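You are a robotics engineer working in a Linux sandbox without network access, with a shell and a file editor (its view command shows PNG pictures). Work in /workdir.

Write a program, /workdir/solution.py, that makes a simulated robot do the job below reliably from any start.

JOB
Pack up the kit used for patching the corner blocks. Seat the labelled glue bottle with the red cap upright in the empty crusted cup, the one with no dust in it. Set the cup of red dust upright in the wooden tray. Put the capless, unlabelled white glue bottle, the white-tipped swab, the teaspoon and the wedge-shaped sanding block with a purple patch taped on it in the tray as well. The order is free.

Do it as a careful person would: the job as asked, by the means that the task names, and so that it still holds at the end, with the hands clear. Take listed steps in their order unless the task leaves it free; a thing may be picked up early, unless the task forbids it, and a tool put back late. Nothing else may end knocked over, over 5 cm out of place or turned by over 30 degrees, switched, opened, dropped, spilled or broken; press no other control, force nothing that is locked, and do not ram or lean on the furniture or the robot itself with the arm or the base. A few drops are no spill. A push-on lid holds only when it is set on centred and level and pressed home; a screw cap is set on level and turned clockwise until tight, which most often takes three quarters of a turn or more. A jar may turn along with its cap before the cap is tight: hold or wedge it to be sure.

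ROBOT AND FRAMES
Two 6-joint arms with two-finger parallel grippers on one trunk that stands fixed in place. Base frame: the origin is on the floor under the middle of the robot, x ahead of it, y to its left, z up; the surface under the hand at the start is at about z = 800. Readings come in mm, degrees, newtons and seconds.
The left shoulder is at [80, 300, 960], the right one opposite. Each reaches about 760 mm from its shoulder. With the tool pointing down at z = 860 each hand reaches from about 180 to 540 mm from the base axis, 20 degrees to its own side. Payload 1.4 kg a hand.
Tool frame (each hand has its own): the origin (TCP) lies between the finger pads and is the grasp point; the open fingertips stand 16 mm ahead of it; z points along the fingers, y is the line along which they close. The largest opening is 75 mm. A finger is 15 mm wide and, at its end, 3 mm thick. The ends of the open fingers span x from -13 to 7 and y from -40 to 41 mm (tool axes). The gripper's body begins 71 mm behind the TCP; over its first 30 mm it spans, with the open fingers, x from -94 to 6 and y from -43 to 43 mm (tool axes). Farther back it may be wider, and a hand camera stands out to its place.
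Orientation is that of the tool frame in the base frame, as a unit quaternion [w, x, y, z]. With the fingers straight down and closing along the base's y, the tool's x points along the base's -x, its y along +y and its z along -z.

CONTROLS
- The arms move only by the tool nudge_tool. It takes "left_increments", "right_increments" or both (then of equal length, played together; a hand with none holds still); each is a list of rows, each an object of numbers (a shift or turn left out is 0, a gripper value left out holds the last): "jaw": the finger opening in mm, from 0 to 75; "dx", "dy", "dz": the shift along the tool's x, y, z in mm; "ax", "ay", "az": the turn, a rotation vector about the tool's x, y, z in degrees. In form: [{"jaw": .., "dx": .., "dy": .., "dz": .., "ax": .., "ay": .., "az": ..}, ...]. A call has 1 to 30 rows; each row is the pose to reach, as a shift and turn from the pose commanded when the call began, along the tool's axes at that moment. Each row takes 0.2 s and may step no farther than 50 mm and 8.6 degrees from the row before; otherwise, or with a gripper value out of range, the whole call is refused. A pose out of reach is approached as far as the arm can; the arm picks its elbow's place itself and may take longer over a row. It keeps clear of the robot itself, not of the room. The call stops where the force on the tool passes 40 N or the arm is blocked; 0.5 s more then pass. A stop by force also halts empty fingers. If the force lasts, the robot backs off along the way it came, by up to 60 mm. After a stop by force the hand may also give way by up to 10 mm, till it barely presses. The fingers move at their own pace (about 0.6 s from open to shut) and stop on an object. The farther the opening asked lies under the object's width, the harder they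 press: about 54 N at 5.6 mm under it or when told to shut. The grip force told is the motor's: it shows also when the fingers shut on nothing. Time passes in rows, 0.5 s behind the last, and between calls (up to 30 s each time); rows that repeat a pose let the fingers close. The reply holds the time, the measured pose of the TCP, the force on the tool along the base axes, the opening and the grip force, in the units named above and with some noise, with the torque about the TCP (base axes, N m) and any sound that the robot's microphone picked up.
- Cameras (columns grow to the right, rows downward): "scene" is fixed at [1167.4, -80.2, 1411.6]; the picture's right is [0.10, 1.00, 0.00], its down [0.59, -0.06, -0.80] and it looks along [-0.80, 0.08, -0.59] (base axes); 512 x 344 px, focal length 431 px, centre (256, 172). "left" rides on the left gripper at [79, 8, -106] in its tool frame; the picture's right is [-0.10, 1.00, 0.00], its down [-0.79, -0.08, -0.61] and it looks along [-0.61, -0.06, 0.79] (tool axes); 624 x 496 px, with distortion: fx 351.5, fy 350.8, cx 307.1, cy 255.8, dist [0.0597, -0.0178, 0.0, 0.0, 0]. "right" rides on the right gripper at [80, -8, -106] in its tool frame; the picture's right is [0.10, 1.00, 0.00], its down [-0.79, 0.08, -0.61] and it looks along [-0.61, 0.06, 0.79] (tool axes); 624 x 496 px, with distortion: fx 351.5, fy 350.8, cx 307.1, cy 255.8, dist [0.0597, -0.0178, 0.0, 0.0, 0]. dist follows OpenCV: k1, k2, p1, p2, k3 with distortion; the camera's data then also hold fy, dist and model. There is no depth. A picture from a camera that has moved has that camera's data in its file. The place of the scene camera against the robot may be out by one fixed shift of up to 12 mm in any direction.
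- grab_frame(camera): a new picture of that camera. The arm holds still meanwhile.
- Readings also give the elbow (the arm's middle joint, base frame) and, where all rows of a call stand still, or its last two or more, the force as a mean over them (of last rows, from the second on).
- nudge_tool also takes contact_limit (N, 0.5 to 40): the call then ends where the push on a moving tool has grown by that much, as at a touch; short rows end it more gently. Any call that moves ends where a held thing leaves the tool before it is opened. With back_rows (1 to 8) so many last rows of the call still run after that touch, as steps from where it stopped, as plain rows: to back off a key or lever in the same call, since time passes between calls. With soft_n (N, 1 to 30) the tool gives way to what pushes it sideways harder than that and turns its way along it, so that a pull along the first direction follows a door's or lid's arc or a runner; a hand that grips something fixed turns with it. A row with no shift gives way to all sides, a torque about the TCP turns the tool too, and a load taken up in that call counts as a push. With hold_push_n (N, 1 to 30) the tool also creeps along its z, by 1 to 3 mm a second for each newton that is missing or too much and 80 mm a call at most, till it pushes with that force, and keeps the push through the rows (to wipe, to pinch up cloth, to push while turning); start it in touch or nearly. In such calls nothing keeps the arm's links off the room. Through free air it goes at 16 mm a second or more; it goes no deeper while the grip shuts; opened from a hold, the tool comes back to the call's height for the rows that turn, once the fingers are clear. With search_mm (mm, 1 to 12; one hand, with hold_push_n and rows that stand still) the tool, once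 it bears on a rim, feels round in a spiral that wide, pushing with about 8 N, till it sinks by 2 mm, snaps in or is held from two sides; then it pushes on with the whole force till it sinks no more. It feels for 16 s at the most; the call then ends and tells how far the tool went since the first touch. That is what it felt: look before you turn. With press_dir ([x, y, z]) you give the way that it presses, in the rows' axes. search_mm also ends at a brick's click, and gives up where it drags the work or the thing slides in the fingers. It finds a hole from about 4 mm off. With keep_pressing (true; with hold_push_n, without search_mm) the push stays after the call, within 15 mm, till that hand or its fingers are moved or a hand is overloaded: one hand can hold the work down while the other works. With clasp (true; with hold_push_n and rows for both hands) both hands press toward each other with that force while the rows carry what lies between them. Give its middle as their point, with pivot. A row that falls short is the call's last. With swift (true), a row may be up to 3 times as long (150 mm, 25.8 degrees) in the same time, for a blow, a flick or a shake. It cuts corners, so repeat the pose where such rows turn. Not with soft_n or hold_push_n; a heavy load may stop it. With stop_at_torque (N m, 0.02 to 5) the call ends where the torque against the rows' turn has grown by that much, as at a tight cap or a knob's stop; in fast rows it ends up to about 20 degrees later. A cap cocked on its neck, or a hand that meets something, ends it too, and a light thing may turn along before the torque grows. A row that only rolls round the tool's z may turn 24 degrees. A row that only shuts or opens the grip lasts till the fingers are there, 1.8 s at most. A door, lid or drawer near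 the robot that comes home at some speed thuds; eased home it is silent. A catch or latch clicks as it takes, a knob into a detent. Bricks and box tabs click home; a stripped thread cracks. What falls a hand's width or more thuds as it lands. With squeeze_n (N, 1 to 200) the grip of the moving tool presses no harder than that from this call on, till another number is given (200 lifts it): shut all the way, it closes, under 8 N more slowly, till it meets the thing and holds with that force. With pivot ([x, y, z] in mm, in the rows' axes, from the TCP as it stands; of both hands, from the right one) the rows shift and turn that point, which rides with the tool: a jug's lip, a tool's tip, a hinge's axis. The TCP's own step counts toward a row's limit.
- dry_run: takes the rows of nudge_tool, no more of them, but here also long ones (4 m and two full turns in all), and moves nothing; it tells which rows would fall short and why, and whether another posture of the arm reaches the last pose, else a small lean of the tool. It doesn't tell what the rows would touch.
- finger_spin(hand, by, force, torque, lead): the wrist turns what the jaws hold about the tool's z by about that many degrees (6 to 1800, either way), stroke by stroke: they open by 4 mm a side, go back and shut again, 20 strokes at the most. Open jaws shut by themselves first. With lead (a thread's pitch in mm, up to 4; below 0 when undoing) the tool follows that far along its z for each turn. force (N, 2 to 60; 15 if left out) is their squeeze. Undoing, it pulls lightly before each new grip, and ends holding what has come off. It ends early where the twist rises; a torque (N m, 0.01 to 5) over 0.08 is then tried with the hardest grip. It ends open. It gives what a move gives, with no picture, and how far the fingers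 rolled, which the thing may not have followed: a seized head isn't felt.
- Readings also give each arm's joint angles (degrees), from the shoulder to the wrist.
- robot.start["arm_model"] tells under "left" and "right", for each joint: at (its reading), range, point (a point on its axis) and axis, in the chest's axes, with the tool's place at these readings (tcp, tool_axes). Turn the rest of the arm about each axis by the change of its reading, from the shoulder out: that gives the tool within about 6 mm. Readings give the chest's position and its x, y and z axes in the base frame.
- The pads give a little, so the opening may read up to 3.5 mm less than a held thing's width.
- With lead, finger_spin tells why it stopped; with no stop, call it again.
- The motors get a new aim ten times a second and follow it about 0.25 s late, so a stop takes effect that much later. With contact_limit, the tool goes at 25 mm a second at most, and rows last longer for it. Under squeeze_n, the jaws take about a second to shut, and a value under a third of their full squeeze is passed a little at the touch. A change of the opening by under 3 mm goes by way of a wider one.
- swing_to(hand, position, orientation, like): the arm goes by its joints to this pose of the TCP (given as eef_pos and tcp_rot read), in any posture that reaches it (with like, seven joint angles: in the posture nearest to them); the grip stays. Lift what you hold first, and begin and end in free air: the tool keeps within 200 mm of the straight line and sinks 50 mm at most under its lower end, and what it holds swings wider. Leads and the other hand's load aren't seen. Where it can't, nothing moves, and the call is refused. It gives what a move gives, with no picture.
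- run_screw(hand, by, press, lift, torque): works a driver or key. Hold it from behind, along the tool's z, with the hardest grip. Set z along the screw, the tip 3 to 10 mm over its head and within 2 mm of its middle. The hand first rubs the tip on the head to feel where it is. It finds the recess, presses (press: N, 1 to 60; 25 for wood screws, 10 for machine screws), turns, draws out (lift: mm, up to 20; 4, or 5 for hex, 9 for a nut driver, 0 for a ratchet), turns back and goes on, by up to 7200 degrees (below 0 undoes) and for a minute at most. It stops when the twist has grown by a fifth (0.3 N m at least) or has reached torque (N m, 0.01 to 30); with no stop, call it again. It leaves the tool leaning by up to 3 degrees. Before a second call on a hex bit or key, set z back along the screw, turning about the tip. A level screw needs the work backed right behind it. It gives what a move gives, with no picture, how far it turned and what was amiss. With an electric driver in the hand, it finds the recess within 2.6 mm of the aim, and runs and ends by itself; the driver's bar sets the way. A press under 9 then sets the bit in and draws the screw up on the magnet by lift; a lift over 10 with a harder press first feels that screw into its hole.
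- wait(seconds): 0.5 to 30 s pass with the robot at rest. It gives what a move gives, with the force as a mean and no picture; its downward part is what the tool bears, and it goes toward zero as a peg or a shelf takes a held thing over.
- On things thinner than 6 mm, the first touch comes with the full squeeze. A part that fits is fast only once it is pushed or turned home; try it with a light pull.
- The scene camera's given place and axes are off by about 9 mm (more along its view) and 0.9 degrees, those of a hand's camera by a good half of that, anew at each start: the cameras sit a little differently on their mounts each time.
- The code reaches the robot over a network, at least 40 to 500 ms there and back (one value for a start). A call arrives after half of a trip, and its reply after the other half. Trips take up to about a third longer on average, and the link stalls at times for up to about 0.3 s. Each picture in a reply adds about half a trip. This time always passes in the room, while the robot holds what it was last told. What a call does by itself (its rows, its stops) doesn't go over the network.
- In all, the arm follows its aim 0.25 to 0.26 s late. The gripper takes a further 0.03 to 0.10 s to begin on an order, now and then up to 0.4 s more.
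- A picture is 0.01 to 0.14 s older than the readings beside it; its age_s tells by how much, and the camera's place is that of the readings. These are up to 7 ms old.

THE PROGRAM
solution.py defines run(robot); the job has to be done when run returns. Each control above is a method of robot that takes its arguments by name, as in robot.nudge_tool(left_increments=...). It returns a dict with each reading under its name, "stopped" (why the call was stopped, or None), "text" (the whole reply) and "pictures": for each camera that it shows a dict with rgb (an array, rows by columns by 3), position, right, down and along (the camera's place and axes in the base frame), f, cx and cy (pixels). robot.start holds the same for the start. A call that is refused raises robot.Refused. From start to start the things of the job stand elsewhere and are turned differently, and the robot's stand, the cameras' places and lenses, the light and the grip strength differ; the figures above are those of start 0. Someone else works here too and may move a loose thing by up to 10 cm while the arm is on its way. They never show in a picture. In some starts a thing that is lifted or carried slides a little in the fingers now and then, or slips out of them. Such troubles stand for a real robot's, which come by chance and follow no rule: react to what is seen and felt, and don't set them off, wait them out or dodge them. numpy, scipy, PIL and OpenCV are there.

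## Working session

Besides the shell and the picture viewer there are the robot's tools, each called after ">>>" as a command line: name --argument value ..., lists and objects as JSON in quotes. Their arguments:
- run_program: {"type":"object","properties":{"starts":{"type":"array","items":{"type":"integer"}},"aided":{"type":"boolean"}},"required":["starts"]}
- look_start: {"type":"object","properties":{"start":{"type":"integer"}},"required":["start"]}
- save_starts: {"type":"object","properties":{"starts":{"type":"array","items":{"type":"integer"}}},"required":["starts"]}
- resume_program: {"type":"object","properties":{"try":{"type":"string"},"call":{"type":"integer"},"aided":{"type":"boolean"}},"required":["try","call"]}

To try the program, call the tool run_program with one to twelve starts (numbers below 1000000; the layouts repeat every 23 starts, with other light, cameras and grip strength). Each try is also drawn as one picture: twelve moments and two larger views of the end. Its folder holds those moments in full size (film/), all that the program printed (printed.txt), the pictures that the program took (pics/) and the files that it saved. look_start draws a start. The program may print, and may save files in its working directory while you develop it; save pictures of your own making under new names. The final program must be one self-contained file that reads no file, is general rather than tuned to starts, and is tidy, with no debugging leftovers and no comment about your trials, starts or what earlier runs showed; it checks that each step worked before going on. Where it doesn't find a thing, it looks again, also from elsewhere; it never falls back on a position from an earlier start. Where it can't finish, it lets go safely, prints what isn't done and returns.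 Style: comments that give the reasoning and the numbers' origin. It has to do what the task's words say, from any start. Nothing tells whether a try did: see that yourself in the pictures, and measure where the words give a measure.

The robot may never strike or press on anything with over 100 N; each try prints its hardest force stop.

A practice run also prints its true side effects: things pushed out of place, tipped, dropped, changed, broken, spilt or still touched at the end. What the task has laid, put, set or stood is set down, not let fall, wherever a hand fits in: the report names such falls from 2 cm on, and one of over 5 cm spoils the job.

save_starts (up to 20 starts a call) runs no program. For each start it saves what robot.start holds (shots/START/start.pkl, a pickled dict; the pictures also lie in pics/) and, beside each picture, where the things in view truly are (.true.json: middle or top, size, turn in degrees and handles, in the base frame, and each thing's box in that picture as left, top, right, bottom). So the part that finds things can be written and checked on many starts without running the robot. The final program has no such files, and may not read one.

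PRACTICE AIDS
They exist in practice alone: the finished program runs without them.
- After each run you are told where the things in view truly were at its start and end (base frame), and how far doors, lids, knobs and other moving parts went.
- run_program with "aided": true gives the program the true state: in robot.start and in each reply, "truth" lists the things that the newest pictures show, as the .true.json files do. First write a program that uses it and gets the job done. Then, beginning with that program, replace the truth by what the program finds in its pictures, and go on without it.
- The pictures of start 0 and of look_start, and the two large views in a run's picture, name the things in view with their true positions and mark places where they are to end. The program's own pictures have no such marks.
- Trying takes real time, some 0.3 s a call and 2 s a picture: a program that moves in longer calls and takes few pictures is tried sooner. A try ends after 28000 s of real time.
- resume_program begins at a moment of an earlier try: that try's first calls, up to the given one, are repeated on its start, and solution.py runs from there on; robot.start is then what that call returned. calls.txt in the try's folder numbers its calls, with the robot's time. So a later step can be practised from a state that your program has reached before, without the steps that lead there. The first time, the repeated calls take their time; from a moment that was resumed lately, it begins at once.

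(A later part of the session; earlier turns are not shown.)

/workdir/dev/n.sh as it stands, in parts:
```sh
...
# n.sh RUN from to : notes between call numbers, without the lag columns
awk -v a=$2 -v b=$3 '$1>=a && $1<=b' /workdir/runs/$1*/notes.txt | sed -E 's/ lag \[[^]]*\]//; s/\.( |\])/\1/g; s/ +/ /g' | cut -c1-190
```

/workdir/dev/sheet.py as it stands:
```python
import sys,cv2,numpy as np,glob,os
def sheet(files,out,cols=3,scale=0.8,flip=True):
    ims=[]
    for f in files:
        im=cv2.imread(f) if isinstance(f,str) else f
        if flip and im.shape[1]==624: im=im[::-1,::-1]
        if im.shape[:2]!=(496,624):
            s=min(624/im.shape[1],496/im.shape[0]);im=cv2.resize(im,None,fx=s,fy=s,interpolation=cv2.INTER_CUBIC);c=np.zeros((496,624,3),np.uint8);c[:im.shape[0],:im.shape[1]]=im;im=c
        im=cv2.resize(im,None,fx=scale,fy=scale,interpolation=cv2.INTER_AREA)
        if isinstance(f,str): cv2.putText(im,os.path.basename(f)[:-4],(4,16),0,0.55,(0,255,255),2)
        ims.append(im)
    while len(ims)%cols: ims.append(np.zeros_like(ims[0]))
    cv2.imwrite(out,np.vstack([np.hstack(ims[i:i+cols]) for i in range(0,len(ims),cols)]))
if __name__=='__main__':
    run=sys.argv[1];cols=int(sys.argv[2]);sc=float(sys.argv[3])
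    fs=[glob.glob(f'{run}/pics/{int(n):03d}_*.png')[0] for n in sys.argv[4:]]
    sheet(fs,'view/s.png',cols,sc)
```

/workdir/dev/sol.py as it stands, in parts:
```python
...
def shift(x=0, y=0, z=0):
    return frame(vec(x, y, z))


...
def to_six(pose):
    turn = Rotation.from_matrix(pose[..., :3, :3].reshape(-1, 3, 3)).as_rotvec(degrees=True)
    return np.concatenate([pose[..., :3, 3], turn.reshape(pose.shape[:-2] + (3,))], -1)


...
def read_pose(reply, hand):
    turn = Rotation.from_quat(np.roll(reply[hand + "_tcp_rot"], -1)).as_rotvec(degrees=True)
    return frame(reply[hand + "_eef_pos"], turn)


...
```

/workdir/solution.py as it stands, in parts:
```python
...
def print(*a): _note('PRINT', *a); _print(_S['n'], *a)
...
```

>>> run_program --starts '[94,80,82,13,18,19,17,9]' --aided true

```text
start 94: the program ran to its end; ended at 456 s after 141 calls; force stops 0; side effects: none; picture: runs/023_start94/film.png
truly, at the start (base frame, mm): labelled thin-glue bottle middle [589.0, -285.0, 852.0], turned 139.0 degrees; taped sanding block middle [708.0, 164.0, 818.0], turned -165.0 degrees; wooden tray top [520.0, 20.0, 808.0], turned -92.0 degrees; red dust cup middle [697.0, 46.0, 832.0], turned -44.0 degrees; bare thin-glue bottle middle [585.0, 259.0, 852.0], turned -126.0 degrees; teaspoon middle [456.0, -331.0, 807.0], turned -180.0 degrees; glue swab middle [545.0, -191.0, 804.0], turned -21.0 degrees; nozzle cap middle [589.0, -285.0, 895.0], turned 139.0 degrees; wooden tray middle [520.0, 20.0, 825.0], turned -90.0 degrees; bottle cup middle [690.0, -80.0, 831.0], turned -90.0 degrees
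truly, at the end (base frame, mm): labelled thin-glue bottle middle [686.0, -83.0, 856.0], turned 159.0 degrees; bottle cup top [690.0, -82.0, 803.0], turned -90.0 degrees; taped sanding block middle [539.0, 55.0, 826.0], turned 103.0 degrees; wooden tray top [522.0, 21.0, 808.0], turned -92.0 degrees; red dust cup middle [557.0, -33.0, 840.0], turned -35.0 degrees; bare thin-glue bottle middle [569.0, 80.0, 860.0], turned -114.0 degrees; teaspoon middle [500.0, 35.0, 815.0], turned -85.0 degrees; glue swab middle [473.0, 20.0, 812.0], turned 97.0 degrees
truly, parts that move: sander lever turns from 0 (shut) to 9 (open) degrees: -0 at the start, -0 to -0 on the way, -0 at the end; sander pad turns from 0 (shut) to 360 (open) degrees: 0 at the start, 0 to 0 on the way, 0 at the end

start 80: the program ran to its end; ended at 449 s after 150 calls; force stops 0; side effects: none; picture: runs/023_start80/film.png
truly, at the start (base frame, mm): labelled thin-glue bottle middle [570.0, -232.0, 852.0], turned 156.0 degrees; bottle cup top [640.0, -82.0, 803.0], turned -90.0 degrees; taped sanding block middle [608.0, 277.0, 818.0], turned -131.0 degrees; wooden tray top [470.0, 20.0, 808.0], turned -92.0 degrees; red dust cup middle [670.0, 51.0, 832.0], turned 139.0 degrees; bare thin-glue bottle middle [469.0, 255.0, 852.0], turned -29.0 degrees; teaspoon middle [443.0, -159.0, 807.0], turned -135.0 degrees; glue swab middle [423.0, -272.0, 803.0], turned -178.0 degrees; nozzle cap middle [570.0, -232.0, 895.0], turned 156.0 degrees; wooden tray middle [470.0, 20.0, 825.0], turned -90.0 degrees; bottle cup middle [640.0, -80.0, 831.0], turned -90.0 degrees; corner block middle [785.0, 137.0, 822.0], turned 75.0 degrees; corner block middle [817.0, 177.0,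 826.0], turned 127.0 degrees
truly, at the end (base frame, mm): labelled thin-glue bottle middle [635.0, -81.0, 856.0], turned 171.0 degrees; bottle cup top [640.0, -82.0, 803.0], turned -90.0 degrees; taped sanding block middle [486.0, 60.0, 826.0], turned 104.0 degrees; wooden tray top [470.0, 20.0, 808.0], turned -92.0 degrees; red dust cup middle [504.0, -33.0, 840.0], turned 140.0 degrees; bare thin-glue bottle middle [522.0, 75.0, 860.0], turned -33.0 degrees; teaspoon middle [446.0, 34.0, 815.0], turned -85.0 degrees; glue swab middle [420.0, 19.0, 812.0], turned -84.0 degrees
truly, parts that move: sander lever turns from 0 (shut) to 9 (open) degrees: -0 at the start, -0 to -0 on the way, -0 at the end; sander pad turns from 0 (shut) to 360 (open) degrees: 0 at the start, 0 to 0 on the way, 0 at the end
33 Setback: the teaspoon is not where it was seen.

start 82: the program ran to its end; ended at 439 s after 141 calls; force stops 0; side effects: none; picture: runs/023_start82/film.png
truly, at the start (base frame, mm): labelled thin-glue bottle middle [689.0, -155.0, 852.0], turned 163.0 degrees; bottle cup top [690.0, -82.0, 803.0], turned -90.0 degrees; taped sanding block middle [555.0, 195.0, 818.0], turned 50.0 degrees; wooden tray top [520.0, 20.0, 808.0], turned -92.0 degrees; red dust cup middle [680.0, 97.0, 832.0], turned 78.0 degrees; bare thin-glue bottle middle [530.0, 286.0, 852.0], turned -98.0 degrees; teaspoon middle [492.0, -340.0, 807.0], turned 38.0 degrees; glue swab middle [487.0, -191.0, 804.0], turned -177.0 degrees; wooden tray middle [520.0, 20.0, 825.0], turned -90.0 degrees; nozzle cap middle [689.0, -155.0, 895.0], turned 163.0 degrees; bottle cup middle [690.0, -80.0, 831.0], turned -90.0 degrees
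truly, at the end (base frame, mm): labelled thin-glue bottle middle [683.0, -83.0, 856.0], turned -165.0 degrees; bottle cup top [690.0, -82.0, 803.0], turned -90.0 degrees; taped sanding block middle [541.0, 59.0, 826.0], turned -64.0 degrees; wooden tray top [520.0, 20.0, 808.0], turned -92.0 degrees; red dust cup middle [555.0, -29.0, 840.0], turned 96.0 degrees; bare thin-glue bottle middle [567.0, 80.0, 860.0], turned -48.0 degrees; teaspoon middle [495.0, 32.0, 815.0], turned 97.0 degrees; glue swab middle [472.0, 18.0, 812.0], turned -83.0 degrees
truly, parts that move: sander lever turns from 0 (shut) to 9 (open) degrees: -0 at the start, -0 to -0 on the way, -0 at the end; sander pad turns from 0 (shut) to 360 (open) degrees: 0 at the start, 0 to 0 on the way, 0 at the end

start 13: the program ran to its end; ended at 590 s after 160 calls; force stops 0; side effects: none; picture: runs/023_start13/film.png
truly, at the start (base frame, mm): labelled thin-glue bottle middle [689.0, -155.0, 852.0], turned 163.0 degrees; bottle cup top [690.0, -82.0, 803.0], turned -90.0 degrees; taped sanding block middle [555.0, 195.0, 818.0], turned 50.0 degrees; wooden tray top [520.0, 20.0, 808.0], turned -92.0 degrees; red dust cup middle [680.0, 97.0, 832.0], turned 78.0 degrees; bare thin-glue bottle middle [530.0, 286.0, 852.0], turned -98.0 degrees; teaspoon middle [492.0, -340.0, 807.0], turned 38.0 degrees; glue swab middle [487.0, -191.0, 804.0], turned -177.0 degrees; wooden tray middle [520.0, 20.0, 825.0], turned -90.0 degrees; nozzle cap middle [689.0, -155.0, 895.0], turned 163.0 degrees; bottle cup middle [690.0, -80.0, 831.0], turned -90.0 degrees
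truly, at the end (base frame, mm): labelled thin-glue bottle middle [685.0, -83.0, 856.0], turned -164.0 degrees; bottle cup top [690.0, -82.0, 803.0], turned -90.0 degrees; taped sanding block middle [531.0, 64.0, 828.0], turned -1.0 degrees; wooden tray top [520.0, 20.0, 808.0], turned -92.0 degrees; red dust cup middle [555.0, -30.0, 840.0], turned 99.0 degrees; bare thin-glue bottle middle [567.0, 89.0, 860.0], turned -49.0 degrees; teaspoon middle [500.0, 32.0, 815.0], turned 98.0 degrees; glue swab middle [475.0, 19.0, 812.0], turned -83.0 degrees
truly, parts that move: sander lever turns from 0 (shut) to 9 (open) degrees: -0 at the start, -0 to -0 on the way, -0 at the end; sander pad turns from 0 (shut) to 360 (open) degrees: 0 at the start, 0 to 0 on the way, 0 at the end
104 Setback: the left arm was stopped: stopped in row 9 (left hand): the held thing left the tool; the commanded pose is now the measured one.
110 Setback: the sanding block is not where it was seen.

start 18: the program ran to its end; ended at 434 s after 145 calls; force stops 0; side effects: none; picture: runs/023_start18/film.png
truly, at the start (base frame, mm): labelled thin-glue bottle middle [605.0, -203.0, 852.0], turned 132.0 degrees; bottle cup top [690.0, -132.0, 803.0], turned -90.0 degrees; taped sanding block middle [663.0, 156.0, 818.0], turned -44.0 degrees; wooden tray top [520.0, -30.0, 808.0], turned -92.0 degrees; red dust cup middle [715.0, -16.0, 832.0], turned 132.0 degrees; bare thin-glue bottle middle [443.0, 193.0, 852.0], turned -163.0 degrees; teaspoon middle [452.0, -405.0, 807.0], turned 145.0 degrees; glue swab middle [483.0, -199.0, 804.0], turned 166.0 degrees; nozzle cap middle [605.0, -203.0, 895.0], turned 132.0 degrees; wooden tray middle [520.0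, -30.0, 825.0], turned -90.0 degrees; bottle cup middle [690.0, -130.0, 831.0], turned -90.0 degrees
truly, at the end (base frame, mm): labelled thin-glue bottle middle [684.0, -131.0, 856.0], turned 139.0 degrees; bottle cup top [690.0, -132.0, 803.0], turned -90.0 degrees; taped sanding block middle [535.0, 10.0, 826.0], turned -73.0 degrees; wooden tray top [520.0, -30.0, 808.0], turned -92.0 degrees; red dust cup middle [553.0, -82.0, 840.0], turned 104.0 degrees; bare thin-glue bottle middle [570.0, 30.0, 860.0], turned -137.0 degrees; teaspoon middle [498.0, -17.0, 815.0], turned -86.0 degrees; glue swab middle [473.0, -32.0, 812.0], turned -83.0 degrees
truly, parts that move: sander lever turns from 0 (shut) to 9 (open) degrees: -0 at the start, -0 to -0 on the way, -0 at the end; sander pad turns from 0 (shut) to 360 (open) degrees: 0 at the start, 0 to 0 on the way, 0 at the end

start 19: the program ran to its end; ended at 416 s after 143 calls; force stops 0; side effects: none; picture: runs/023_start19/film.png
truly, at the start (base frame, mm): labelled thin-glue bottle middle [687.0, -226.0, 852.0], turned 173.0 degrees; bottle cup top [690.0, -132.0, 803.0], turned -90.0 degrees; taped sanding block middle [530.0, 236.0, 818.0], turned 179.0 degrees; wooden tray top [520.0, -30.0, 808.0], turned -92.0 degrees; red dust cup middle [672.0, 158.0, 832.0], turned 118.0 degrees; bare thin-glue bottle middle [503.0, 112.0, 852.0], turned 102.0 degrees; teaspoon middle [527.0, -388.0, 807.0], turned 36.0 degrees; glue swab middle [478.0, -196.0, 804.0], turned -14.0 degrees; nozzle cap middle [687.0, -226.0, 895.0], turned 173.0 degrees; wooden tray middle [520.0, -30.0, 825.0], turned -90.0 degrees; bottle cup middle [690.0, -130.0, 831.0], turned -90.0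 degrees
truly, at the end (base frame, mm): labelled thin-glue bottle middle [686.0, -133.0, 856.0], turned -177.0 degrees; bottle cup top [690.0, -132.0, 803.0], turned -90.0 degrees; taped sanding block middle [536.0, 7.0, 826.0], turned 91.0 degrees; wooden tray top [520.0, -30.0, 808.0], turned -92.0 degrees; red dust cup middle [557.0, -79.0, 840.0], turned 138.0 degrees; bare thin-glue bottle middle [571.0, 28.0, 860.0], turned -145.0 degrees; teaspoon middle [497.0, -20.0, 815.0], turned 97.0 degrees; glue swab middle [474.0, -32.0, 812.0], turned 96.0 degrees
truly, parts that move: sander lever turns from 0 (shut) to 9 (open) degrees: -0 at the start, -0 to -0 on the way, -0 at the end; sander pad turns from 0 (shut) to 360 (open) degrees: 0 at the start, 0 to 0 on the way, 0 at the end

start 17: the program ran to its end; ended at 424 s after 139 calls; force stops 0; side effects: none; picture: runs/023_start17/film.png
truly, at the start (base frame, mm): labelled thin-glue bottle middle [507.0, -348.0, 852.0], turned 25.0 degrees; taped sanding block middle [545.0, 275.0, 818.0], turned 120.0 degrees; wooden tray top [420.0, -30.0, 808.0], turned -92.0 degrees; red dust cup middle [584.0, 98.0, 832.0], turned 128.0 degrees; bare thin-glue bottle middle [401.0, 143.0, 852.0], turned 173.0 degrees; teaspoon middle [454.0, -286.0, 807.0], turned 177.0 degrees; glue swab middle [381.0, -192.0, 804.0], turned 16.0 degrees; nozzle cap middle [507.0, -348.0, 895.0], turned 25.0 degrees; wooden tray middle [420.0, -30.0, 825.0], turned -90.0 degrees; corner block middle [738.0, 206.0, 819.0], turned -142.0 degrees; corner block middle [762.0, 239.0, 819.0], turned 171.0 degrees; sander hose middle [698.0, -631.0, 821.0]; corner block middle [735.0, 87.0, 822.0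], turned 75.0 degrees; corner block middle [767.0, 127.0, 826.0], turned 127.0 degrees; corner block middle [798.0, 205.0, 822.0], turned -102.0 degrees
truly, at the end (base frame, mm): labelled thin-glue bottle middle [588.0, -130.0, 856.0], turned 37.0 degrees; bottle cup top [590.0, -132.0, 803.0], turned -90.0 degrees; taped sanding block middle [429.0, 8.0, 826.0], turned 83.0 degrees; wooden tray top [420.0, -30.0, 808.0], turned -92.0 degrees; red dust cup middle [450.0, -82.0, 840.0], turned 154.0 degrees; bare thin-glue bottle middle [467.0, 26.0, 860.0], turned -166.0 degrees; teaspoon middle [390.0, -25.0, 815.0], turned -87.0 degrees; glue swab middle [362.0, -35.0, 812.0], turned 96.0 degrees
truly, parts that move: sander lever turns from 0 (shut) to 9 (open) degrees: -0 at the start, -0 to -0 on the way, -0 at the end; sander pad turns from 0 (shut) to 360 (open) degrees: 0 at the start, 0 to 0 on the way, 0 at the end

start 9: the program ran to its end; ended at 497 s after 148 calls; force stops 0; side effects: none; picture: runs/023_start9/film.png
truly, at the start (base frame, mm): labelled thin-glue bottle middle [532.0, -307.0, 852.0], turned -15.0 degrees; taped sanding block middle [596.0, 300.0, 818.0], turned -165.0 degrees; wooden tray top [420.0, 20.0, 808.0], turned -92.0 degrees; red dust cup middle [613.0, 210.0, 832.0], turned 75.0 degrees; bare thin-glue bottle middle [411.0, 207.0, 852.0], turned -17.0 degrees; teaspoon middle [350.0, -278.0, 807.0], turned 51.0 degrees; glue swab middle [433.0, -292.0, 804.0], turned -82.0 degrees; wooden tray middle [420.0, 20.0, 825.0], turned -90.0 degrees; nozzle cap middle [532.0, -307.0, 895.0], turned -15.0 degrees; corner block middle [738.0, 256.0, 819.0], turned -142.0 degrees; corner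 block middle [762.0, 289.0, 819.0], turned 171.0 degrees; corner block middle [735.0, 137.0, 822.0], turned 75.0 degrees; sander hose middle [698.0, -581.0, 821.0]; corner block middle [767.0, 177.0, 826.0], turned 127.0 degrees; corner block middle [798.0, 255.0, 822.0], turned -102.0 degrees; bottle cup middle [590.0, -80.0, 831.0], turned -90.0 degrees
truly, at the end (base frame, mm): labelled thin-glue bottle middle [589.0, -83.0, 856.0], turned 40.0 degrees; bottle cup top [590.0, -82.0, 803.0], turned -90.0 degrees; taped sanding block middle [446.0, 57.0, 826.0], turned 117.0 degrees; wooden tray top [420.0, 20.0, 808.0], turned -92.0 degrees; red dust cup middle [450.0, -37.0, 840.0], turned 19.0 degrees; bare thin-glue bottle middle [468.0, 86.0, 860.0], turned 61.0 degrees; teaspoon middle [397.0, 29.0, 815.0], turned 96.0 degrees; glue swab middle [370.0, 17.0, 812.0], turned 97.0 degrees
truly, parts that move: sander lever turns from 0 (shut) to 9 (open) degrees: -0 at the start, -0 to -0 on the way, -0 at the end; sander pad turns from 0 (shut) to 360 (open) degrees: 0 at the start, 0 to 0 on the way, 0 at the end
98 Setback: the sanding block is not where it was seen.
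```

```bash
cd /workdir && for s in 94 80 82 13 18 19 17 9; do echo == $s; awk '/PICK . labelled/{p=1} p&&/(PICK|grip 0|L\*|stand labelled|RELOC|PRINT)/{print} /stand labelled/{if(p)exit}' runs/023_start$s/notes.txt | sed -E 's/ (opening|roll)=.*//; s/corr [0-9.]+ [0-9.]+//' | cut -c1-110; done; awk '$1>=96 && $1<=135' runs/023_start13/notes.txt | cut -c1-170
```

```text
== 94
 50 PICK r labelled bottle 0.2 along=-0 height=86 tilt=55
 58   grip 0 -> 11.5 17.9
 60 look r  C0.61/9 L*0.42/5(dz0 tilt 2 vs 1)
 62 look r  D0.55/8 L*0.38/6(dz-2 tilt 1 vs 1)
 64 look r  C0.61/9 D0.64/9 L*0.00/5(dz-1 tilt 1 vs 1)
 66   stand labelled bottle [682. -86. 803.] [0]
== 80
 58 PICK r labelled bottle 0.0 along=-0 height=86 tilt=47
 66   grip 0 -> 12.3 17.6
 68 look r  C0.60/18 D0.49/18 L*0.50/16(dz0 tilt 1 vs 1)
 70 look r  C0.60/17 D0.53/17 L*0.46/15(dz-3 tilt 1 vs 1)
 72 look r  C0.64/17 D0.58/17 L*0.47/15(dz-3 tilt 1 vs 1)
 74   stand labelled bottle [626. -92. 803.] [0]
== 82
 49 PICK r labelled bottle 0.3 along=0 height=86 tilt=58
 57   grip 0 -> 10.8 24.0
 59 look r  C0.62/13 L*0.46/13(dz-1 tilt 2 vs 2)
 61 look r  D0.63/15 L*0.40/15(dz-1 tilt 0 vs 0)
 63 look r  C0.58/13 D0.60/15 L*0.00/14(dz-2 tilt 0 vs 1)
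 65   stand labelled bottle [696. -88. 803.] [0]
== 13
 49 PICK r labelled bottle 0.3 along=0 height=86 tilt=57
 57   grip 0 -> 10.7 27.0
 59 look r  C0.65/11 L*0.44/10(dz-1 tilt 2 vs 2)
 61 look r  L*0.33/15(dz-2 tilt 1 vs 1)
 63 look r  C0.63/11 D0.61/13 L*0.00/12(dz-2 tilt 0 vs 1)
 65   stand labelled bottle [695. -89. 803.] [0]
== 18
 52 PICK r labelled bottle 0.1 along=-0 height=86 tilt=51
 60   grip 0 -> 11.3 18.2
 62 look r  C0.57/19 D0.56/20 L*0.49/15(dz-0 tilt 2 vs 1)
 64 look r  C0.58/18 D0.54/19 L*0.41/14(dz-2 tilt 1 vs 0)
 66 look r  C0.60/18 D0.57/19 L*0.36/15(dz-2 tilt 0 vs 0)
 68   stand labelled bottle [ 672. -137.  803.] [0]
== 19
 50 PICK r labelled bottle 0.1 along=-0 height=86 tilt=52
 58   grip 0 -> 10.8 23.4
 60 look r  C0.62/10 L*0.49/7(dz-0 tilt 3 vs 2)
 62 look r  L*0.39/6(dz-1 tilt 0 vs 1)
 64 look r  C0.61/10 L*0.00/7(dz-1 tilt 0 vs 1)
 66   stand labelled bottle [ 679. -136.  803.] [0]
== 17
 49 PICK r labelled bottle 0.0 along=0 height=86 tilt=46
 57   grip 0 -> 12.5 18.6
 59 look r  L*0.48/8(dz1 tilt 0 vs 0)
 61 look r  C0.55/10 L*0.48/8(dz-2 tilt 1 vs 1)
 63 look r  C0.62/10 L*0.41/7(dz-2 tilt 1 vs 0)
 65   stand labelled bottle [ 582. -135.  803.] [0]
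== 9
 50 PICK r labelled bottle 0.0 along=-0 height=86 tilt=46
 58   grip 0 -> 13.2 15.3
 60 look r  L*0.47/3(dz0 tilt 1 vs 1)
 62 look r  C0.70/7 D0.62/12 L*0.47/8(dz-4 tilt 1 vs 1) K0.59/11
 64 look r  C0.62/8 D0.64/12 L*0.45/7(dz-2 tilt 1 vs 1) K0.62/12
 66   stand labelled bottle [582. -79. 803.] [0]
 96   grip 63 -> 63.0 0.0
 97   glide l [555. 188. 845.] err [-0.9 -0.  -0.2] lag [ 0.3  0.7  0.4 -0.5 -0.8  0.3] Fz 0.7 op 63.0
 98 look l corr 1.3 0.3 B0.48/5 K0.54/4
 99   glide l [559. 194. 822.] err [ 0.1  0.6 -0.2] lag [ 0.2  0.4  1.1 -0.9 -0.5  0.2] Fz 1.2 op 63.0
 99   settle l [559. 194. 822.] err [ 0.1  0.6 -0.2] lag [ 0.2  0.4  1.1 -0.9 -0.5  0.2] Fz 1.2 op 63.0
100 look l corr 0.7 0.1 K0.47/4
101   grip 0 -> 30.6 17.0
102   glide l [554. 188. 852.] err [-2.1  1.1 -4.6] lag [-0.3 -1.1 -0.8  0.3  0.4 -0.5] Fz -3.3 op 30.6
103 look l corr 0.5 0.2 B0.63/5 K*0.38/12(dz10 tilt 1 vs 0)
103 REST l sanding block 0.3 roll=3 pitch=-2 turn=22 over=1 rise=62 retreat=17 u=23 v=40
104    !! stopped in row 9 (left hand): the held thing left the tool; the commanded pose is now the measured one stopped in row 9 (left hand): the held thing left the too
104 PRINT Setback: the left arm was stopped: stopped in row 9 (left hand): the held thing left the tool; the commanded pose is now the measured one.
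104   stand sanding block [543. 175. 800.] [0]
105   grip 23 -> 23.0 0.0
106   glide l [530. 164. 970.] err [ 2.   0.6 -2.4] lag [-0.5  0.4 -0.4  0.7  0.7 -0.4] Fz -2.0 op 23.0
107   glide l [436. 203. 990.] err [ 0.5 -0.2 -2.1] lag [ 0.1  0.6 -0.6  0.7 -0.1  0.3] Fz -3.2 op 74.8
108   stand sanding block [526. 210. 800.] [2]
108   RELOCATE sanding block
108 look l corr 1.5 0.5 T0.74/5 D0.64/3 B0.56/5 K0.61/5 W0.61/6 S0.64/6
108 PICK l sanding block 1.3 along=2 height=22 tilt=27 opening=60 roll=-0 pitch=-0 turn=-77 over=-1 rise=72 retreat=9 u=5 v=34 skew=3 heading=46 flip=-0 up=63 back=27
108 PICK r sanding block 3.0 along=-5 height=27 tilt=51 opening=54 roll=-2 pitch=0 turn=-85 over=-0 rise=64 retreat=14 u=7 v=35 skew=-7 heading=-25 flip=-0 up=67 back=38
109   glide l [510. 191. 885.] err [-0.7 -1.  -1.4] lag [-0.3  0.8 -0.9  0.6  0.6 -0.3] Fz -0.6 op 74.8
110   stand sanding block [525. 210. 800.] [1]
110   RELOCATE sanding block
110 look l corr 1.5 0.3 B0.53/5 K0.73/4
110 PRINT Setback: the sanding block is not where it was seen.
111   glide l [496. 176. 954.] err [ 1.3 -1.7 -0.8] lag [-0.2 -1.  -0.2  0.4  0.6 -0.2] Fz -1.9 op 74.8
112   glide l [417. 231. 990.] err [ 0.9 -1.7 -1.2] lag [ 0.3  0.4 -0.4  0.7 -0.2  0.5] Fz -2.4 op 74.8
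113 look l corr 2.5 0.1 T0.71/5 D0.63/3 B0.61/4 K0.49/4 W0.60/6 S0.62/6
113 PICK l sanding block 1.0 along=-1 height=24 tilt=26 opening=56 roll=-1 pitch=2 turn=90 over=-1 rise=71 retreat=10 u=8 v=41 skew=5 heading=2 flip=0 up=67 back=24
113 PICK r sanding block 2.9 along=5 height=27 tilt=51 opening=58 roll=0 pitch=-1 turn=-87 over=1 rise=72 retreat=22 u=8 v=33 skew=-6 heading=-33 flip=0 up=60 back=44
114   glide l [509. 192. 891.] err [-0.  -1.3 -1. ] lag [-0.2  0.4 -0.2  0.4  0.4 -0.1] Fz -1.5 op 74.8
115 look l corr 1.0 0.3 B0.55/4 K0.75/4
116   grip 56 -> 55.8 0.0
117   glide l [519. 204. 848.] err [ 0.4 -0.7 -0.8] lag [ 0.3  0.3  1.  -0.7 -0.5  0.6] Fz 1.5 op 55.8
118 look l corr 1.2 0.1 B0.52/4 K0.71/3
119   glide l [525. 211. 824.] err [-0.5 -0.9 -2.7] lag [ 0.4  0.2  0.7 -0.5 -0.6  0.5] Fz 1.8 op 55.8
119   settle l [525. 211. 824.] err [-0.5 -0.9 -2.7] lag [ 0.4  0.2  0.7 -0.5 -0.6  0.5] Fz 1.8 op 55.8
120 look l corr 0.9 0.2 K0.59/3
121   grip 0 -> 35.5 15.9
122   glide l [518. 202. 854.] err [-0.   0.2 -4.4] lag [-0.4 -1.3 -0.4  0.5  0.7 -0.5] Fz -2.8 op 35.5
123 look l corr 0.0 0.0 K*0.53/4(dz1 tilt 90 vs 90)
123 REST l sanding block 0.3 roll=-0 pitch=0 turn=90 over=-1 rise=61 retreat=17 u=7 v=43
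124   glide l [530.  62. 889.] err [-1.1  0.7 -4. ] lag [-0.3  0.6  0.1 -0.2 -0.2  0.5] Fz 0.8 op 35.5
125 look l corr 1.9 0.6 T0.66/5 C0.51/4 D0.58/3 K*0.55/4(dz-0 tilt 89 vs 90) W0.75/5 S0.63/6
126   glide l [529.  63. 840.] err [-0.2 -2.   1.8] lag [-0.1  0.6  1.1 -0.9 -0.   0.3] Fz 4.5 op 35.5
127 look l corr 1.6 0.2 T0.66/5 D0.59/3 K*0.64/4(dz0 tilt 90 vs 90) W0.74/5 S0.51/5
128   glide l [529.  63. 825.] err [ 4.2 -1.5  9.5] lag [-0.2  1.4  1.2 -0.5  0.  -0.3] Fz 2.5 op 35.6
129   grip 47 -> 46.6 0.0
129   stand sanding block [536.  61. 808.] [1]
130   glide l [515.  62. 891.] err [ 1.6 -0.  -2.7] lag [-0.4 -1.3 -0.   0.4  0.4 -0.3] Fz -2.5 op 46.6
131   grip 75 -> 74.6 0.1
132 look l corr 0.4 0.1 T0.74/4 D0.60/3 K0.54/11 W0.63/5 S0.00/3
133   glide l [422. 287. 990.] err [-1.2 -1.4 -2.1] lag [ 0.3 -0.8  0.1  0.7 -0.5  0.6] Fz 1.6 op 74.6
134 look l corr 2.7 0.6 T0.73/4 C0.61 D0.70/3 L0.67/5 B0.57/3 K0.47/11 W0.76/4 S0.00/2
134 PICK l capless bottle 3.6 along=0 height=46 tilt=43 opening=57 roll=1 pitch=0 turn=28 over=-1 rise=62 retreat=29 u=47 v=69 skew=0 heading=-43 flip=1 up=71 back=70
134 PICK r capless bottle 206.7 along=0 height=38 tilt=55 opening=60 roll=-1 pitch=3 turn=-26 over=-0 rise=62 retreat=24 u=-50 v=-2 skew=0 heading=-1 flip=1 up=50 back=70
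135   glide l [482. 334. 916.] err [ 0.   1.1 -2.4] lag [ 0.4  0.5 -0.7  0.7 -0.7  0.8] Fz -0.9 op 74.6
```

View /workdir/runs/023_start13/film.png

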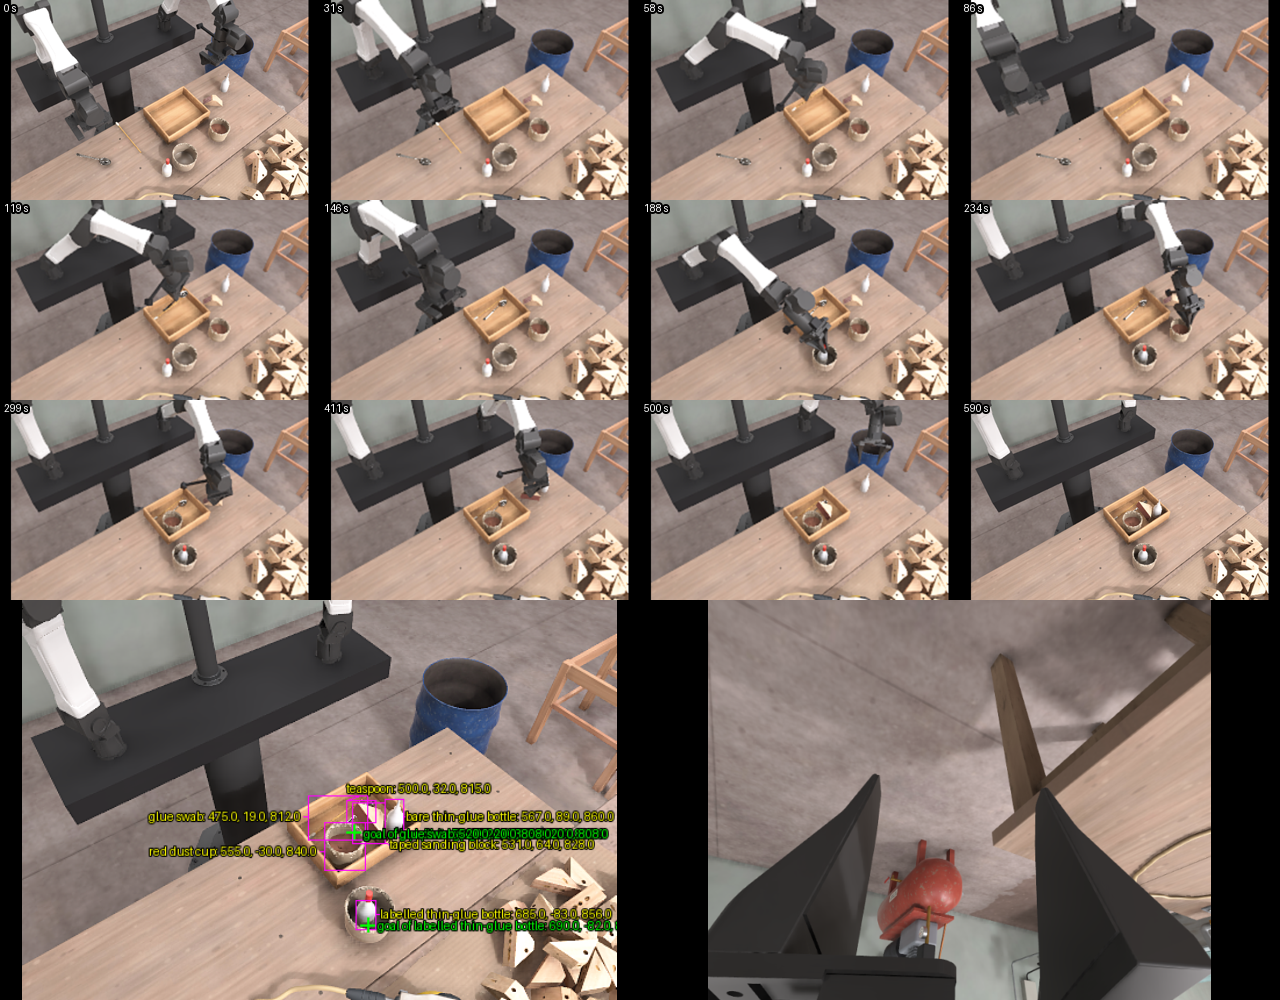

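```bash
cd /workdir && for s in 13 9; do awk '$1>=54 && $1<=58' runs/023_start$s/notes.txt | cut -c1-150; done; cat > dev/probe2.py <<'E'

def run(robot):
    r = robot.nudge_tool(right_increments=[{"jaw": 34}])
    cmd = read_pose(r, "right"); z0 = cmd[2, 3]; cmd0 = cmd
    print("tilt", np.degrees(np.arccos(-cmd[2, 2])).round(1), "z0", z0)
    def to(dz, jaw, **k):
        nonlocal cmd
        goal = shift(z=dz) @ cmd0
        row = dict(zip(("dx", "dy", "dz", "ax", "ay", "az"), to_six(inv(cmd) @ goal).tolist()), jaw=jaw)
        cmd = goal
        return robot.nudge_tool(right_increments=[row, row], **k)
    to(25, 34)
    for dz in range(14, -26, -2):
        to(dz, 34, squeeze_n=200); r = to(dz, 0, squeeze_n=20)
        print(dz, round(r["right_eef_pos"][2] - z0, 1), r["right_opening"], r["right_grip_force"], r["stopped"])
        to(dz, 34, squeeze_n=200)
E
cat dev/sol.py dev/probe2.py > solution.py
```

```text
 54 look r corr 1.9 0.1 C0.67/11 L0.57/10
 55   glide r [ 697. -161.  885.] err [0.5 0.3 3.6] lag [-0.2  1.  -0.4 -0.5  0.3 -0.6] Fz 0.3 op 49.0
 55   settle r [ 697. -161.  885.] err [0.5 0.3 3.6] lag [-0.2  1.  -0.4 -0.5  0.3 -0.6] Fz 0.3 op 49.0
 56 look r corr 0.6 0.0 C0.69/11 L0.50/10
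 57   grip 0 -> 10.7 27.0
 58   glide r [ 686. -157.  917.] err [-2.2 -0.3 -9. ] lag [ 0.2 -1.1 -0.2  0.5 -0.6  0.3] Fz -1.1 op 10.7
 54   glide r [ 520. -305.  910.] err [-1.2 -1.2 -2.3] lag [ 0.3  0.7  0.1 -0.  -0.4  0.1] Fz 2.2 op 49.8
 55 look r corr 0.5 0.1 L0.55/4
 56   glide r [ 528. -306.  885.] err [-2.1  0.1 -2. ] lag [ 0.1  0.8 -0.1 -0.1 -0.2 -0.2] Fz 3.1 op 49.8
 56   settle r [ 528. -306.  885.] err [-2.1  0.1 -2. ] lag [ 0.1  0.8 -0.1 -0.1 -0.2 -0.2] Fz 3.1 op 49.8
 57 look r corr 0.4 0.1 L0.50/4
 58   grip 0 -> 13.2 15.3
```

>>> resume_program --try "023_start13" --call 56

```text
start 13: the program ran to its end; ended at 270 s after 62 calls; force stops 0; side effects: none; picture: runs/024_start13/film.png
truly, at the start (base frame, mm): labelled thin-glue bottle middle [689.0, -155.0, 852.0], turned 163.0 degrees; bottle cup top [690.0, -82.0, 803.0], turned -90.0 degrees; taped sanding block middle [555.0, 195.0, 818.0], turned 50.0 degrees; wooden tray top [520.0, 20.0, 808.0], turned -92.0 degrees; red dust cup middle [680.0, 97.0, 832.0], turned 78.0 degrees; bare thin-glue bottle middle [530.0, 286.0, 852.0], turned -98.0 degrees; teaspoon middle [492.0, -340.0, 807.0], turned 38.0 degrees; glue swab middle [487.0, -191.0, 804.0], turned -177.0 degrees; wooden tray middle [520.0, 20.0, 825.0], turned -90.0 degrees; nozzle cap middle [689.0, -155.0, 895.0], turned 163.0 degrees; bottle cup middle [690.0, -80.0, 831.0], turned -90.0 degrees
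truly, at the end (base frame, mm): labelled thin-glue bottle middle [691.0, -156.0, 852.0], turned 164.0 degrees; bottle cup top [690.0, -82.0, 803.0], turned -90.0 degrees; taped sanding block middle [555.0, 195.0, 818.0], turned 50.0 degrees; red dust cup middle [680.0, 97.0, 832.0], turned 78.0 degrees; bare thin-glue bottle middle [530.0, 286.0, 852.0], turned -98.0 degrees; teaspoon middle [497.0, 32.0, 815.0], turned 98.0 degrees; glue swab middle [475.0, 19.0, 812.0], turned -83.0 degrees; nozzle cap middle [691.0, -156.0, 895.0], turned 164.0 degrees; bottle cup middle [690.0, -80.0, 831.0], turned -90.0 degrees; sander lever middle [877.0, -126.0, 909.0], turned to -0.0 degrees (shut 0.0, open 9.0); air sander middle [859.0, -140.0, 861.0], turned -142.0 degrees; sander pad middle [897.0, -110.0, 811.0], turned to 0.0 degrees (shut 0.0, open 360.0); wooden tray middle [520.0, 20.0, 825.0], turned -90.0 degrees; corner block middle [935.0, -288.0, 822.0], turned 85.0 degrees; corner block middle [952.0, -34.0, 822.0], turned -66.0 degrees; corner block middle [973.0, -235.0, 819.0], turned 118.0 degrees
truly, parts that move: sander lever turns from 0 (shut) to 9 (open) degrees: -0 at the start, -0 to -0 on the way, -0 at the end; sander pad turns from 0 (shut) to 360 (open) degrees: 0 at the start, 0 to 0 on the way, 0 at the end
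tilt 54.7 z0 879.3
14 6.4 10.8 22.9 None
12 6.4 10.8 27.5 None
10 5.9 10.7 29.0 None
8 5.3 10.8 24.7 None
6 3.3 10.7 27.8 None
4 3.1 10.8 28.5 None
2 2.7 10.8 27.8 None
0 0.9 10.8 28.8 None
-2 -2.9 10.7 27.6 None
-4 -5.4 11.7 23.3 None
-6 -5.0 11.4 23.7 None
-8 -8.0 12.1 19.9 None
-10 -9.4 12.3 18.9 None
-12 -12.5 13.2 17.4 None
-14 -16.2 16.8 17.3 None
-16 -16.0 16.5 17.4 None
-18 -17.0 17.4 16.0 None
-20 -19.2 19.0 16.5 None
-22 -21.7 21.3 16.4 None
-24 -22.1 20.9 15.9 None
```

>>> resume_program --try "023_start9" --call 57

```text
start 9: the program ran to its end; ended at 244 s after 62 calls; force stops 0; side effects: none; picture: runs/025_start9/film.png
truly, at the start (base frame, mm): labelled thin-glue bottle middle [532.0, -307.0, 852.0], turned -15.0 degrees; taped sanding block middle [596.0, 300.0, 818.0], turned -165.0 degrees; wooden tray top [420.0, 20.0, 808.0], turned -92.0 degrees; red dust cup middle [613.0, 210.0, 832.0], turned 75.0 degrees; bare thin-glue bottle middle [411.0, 207.0, 852.0], turned -17.0 degrees; teaspoon middle [350.0, -278.0, 807.0], turned 51.0 degrees; glue swab middle [433.0, -292.0, 804.0], turned -82.0 degrees; wooden tray middle [420.0, 20.0, 825.0], turned -90.0 degrees; nozzle cap middle [532.0, -307.0, 895.0], turned -15.0 degrees; corner block middle [738.0, 256.0, 819.0], turned -142.0 degrees; corner block middle [762.0, 289.0, 819.0], turned 171.0 degrees; corner block middle [735.0, 137.0, 822.0], turned 75.0 degrees; sander hose middle [698.0, -581.0, 821.0]; corner block middle [767.0, 177.0, 826.0], turned 127.0 degrees; corner block middle [798.0, 255.0, 822.0], turned -102.0 degrees; bottle cup middle [590.0, -80.0, 831.0], turned -90.0 degrees
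truly, at the end (base frame, mm): labelled thin-glue bottle middle [534.0, -307.0, 852.0], turned -21.0 degrees; taped sanding block middle [596.0, 300.0, 818.0], turned -165.0 degrees; wooden tray top [420.0, 20.0, 808.0], turned -92.0 degrees; red dust cup middle [613.0, 210.0, 832.0], turned 75.0 degrees; bare thin-glue bottle middle [411.0, 207.0, 852.0], turned -17.0 degrees; teaspoon middle [397.0, 29.0, 815.0], turned 96.0 degrees; glue swab middle [369.0, 17.0, 812.0], turned 97.0 degrees; nozzle cap middle [534.0, -307.0, 895.0], turned -21.0 degrees; bottle cup middle [590.0, -80.0, 831.0], turned -90.0 degrees; sander lever middle [777.0, -126.0, 909.0], turned to -0.0 degrees (shut 0.0, open 9.0); air sander middle [759.0, -140.0, 861.0], turned -142.0 degrees; sander hose middle [698.0, -581.0, 821.0]; corner block middle [865.0, -313.0, 840.0], turned -102.0 degrees; sander pad middle [797.0, -110.0, 811.0], turned to 0.0 degrees (shut 0.0, open 360.0); wooden tray middle [420.0, 20.0, 825.0], turned -90.0 degrees; corner block middle [873.0, -235.0, 819.0], turned 118.0 degrees
truly, parts that move: sander lever turns from 0 (shut) to 9 (open) degrees: -0 at the start, -0 to -0 on the way, -0 at the end; sander pad turns from 0 (shut) to 360 (open) degrees: 0 at the start, 0 to 0 on the way, 0 at the end
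tilt 47.0 z0 885.5
14 10.9 10.8 28.3 None
12 10.7 10.8 27.4 None
10 8.5 10.8 24.0 None
8 6.6 11.4 24.9 None
6 5.8 11.4 22.0 None
4 2.6 12.3 18.9 None
2 -1.4 13.2 16.4 None
0 -2.2 13.2 16.7 None
-2 -2.8 13.5 16.9 None
-4 -3.9 13.5 15.4 None
-6 -5.5 14.7 15.5 None
-8 -8.0 17.7 16.1 None
-10 -10.3 19.2 18.1 None
-12 -11.9 21.0 13.7 None
-14 -14.5 22.5 15.7 None
-16 -17.5 27.0 16.4 None
-18 -19.7 29.4 16.2 None
-20 -22.2 30.9 16.6 None
-22 -24.4 31.8 18.4 None
-24 -26.2 31.8 17.7 None
```

```bash
cd /workdir && cat dev/show.py; grep -h "RELOCATE" runs/*/notes.txt | awk '{$1="";print}' | sort | uniq -c; python3 - <<'E'
import cv2,numpy as np
L=[('023_start13',59),('023_start13',61),('023_start13',63),('023_start9',60),('023_start9',62),('023_start9',64),('022_start94',60),('022_start94',62),('022_start94',64)]
I=[cv2.resize(cv2.imread(f'runs/{r}/o{n:03d}.jpg'),None,fx=.7,fy=.7,interpolation=cv2.INTER_AREA) for r,n in L]
cv2.imwrite('view/s.png',np.vstack([np.hstack(I[i:i+3]) for i in (0,3,6)]))
E
```

```text
import sys,glob,os,cv2,pickle
sys.path.insert(0,'/workdir/dev')
from sheet import sheet
from u import run_dir,pic_files
# show.py RUN cols scale n n n ...   (n: overlay of that call; rN: raw picture)
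run=run_dir(sys.argv[1]);PF=pic_files(run,pickle.load(open(run+'/log.pkl','rb')))
sheet([PF[int(n[1:])] if n[0]=='r' else f'{run}/o{int(n):03d}.jpg' for n in sys.argv[4:]],'/workdir/view/s.png',int(sys.argv[2]),float(sys.argv[3]))
     10  RELOCATE capless bottle
      8  RELOCATE dust cup
      1  RELOCATE empty cup
      7  RELOCATE labelled bottle
     24  RELOCATE sanding block
      3  RELOCATE swab
     27  RELOCATE teaspoon
      3  RELOCATE tray
```

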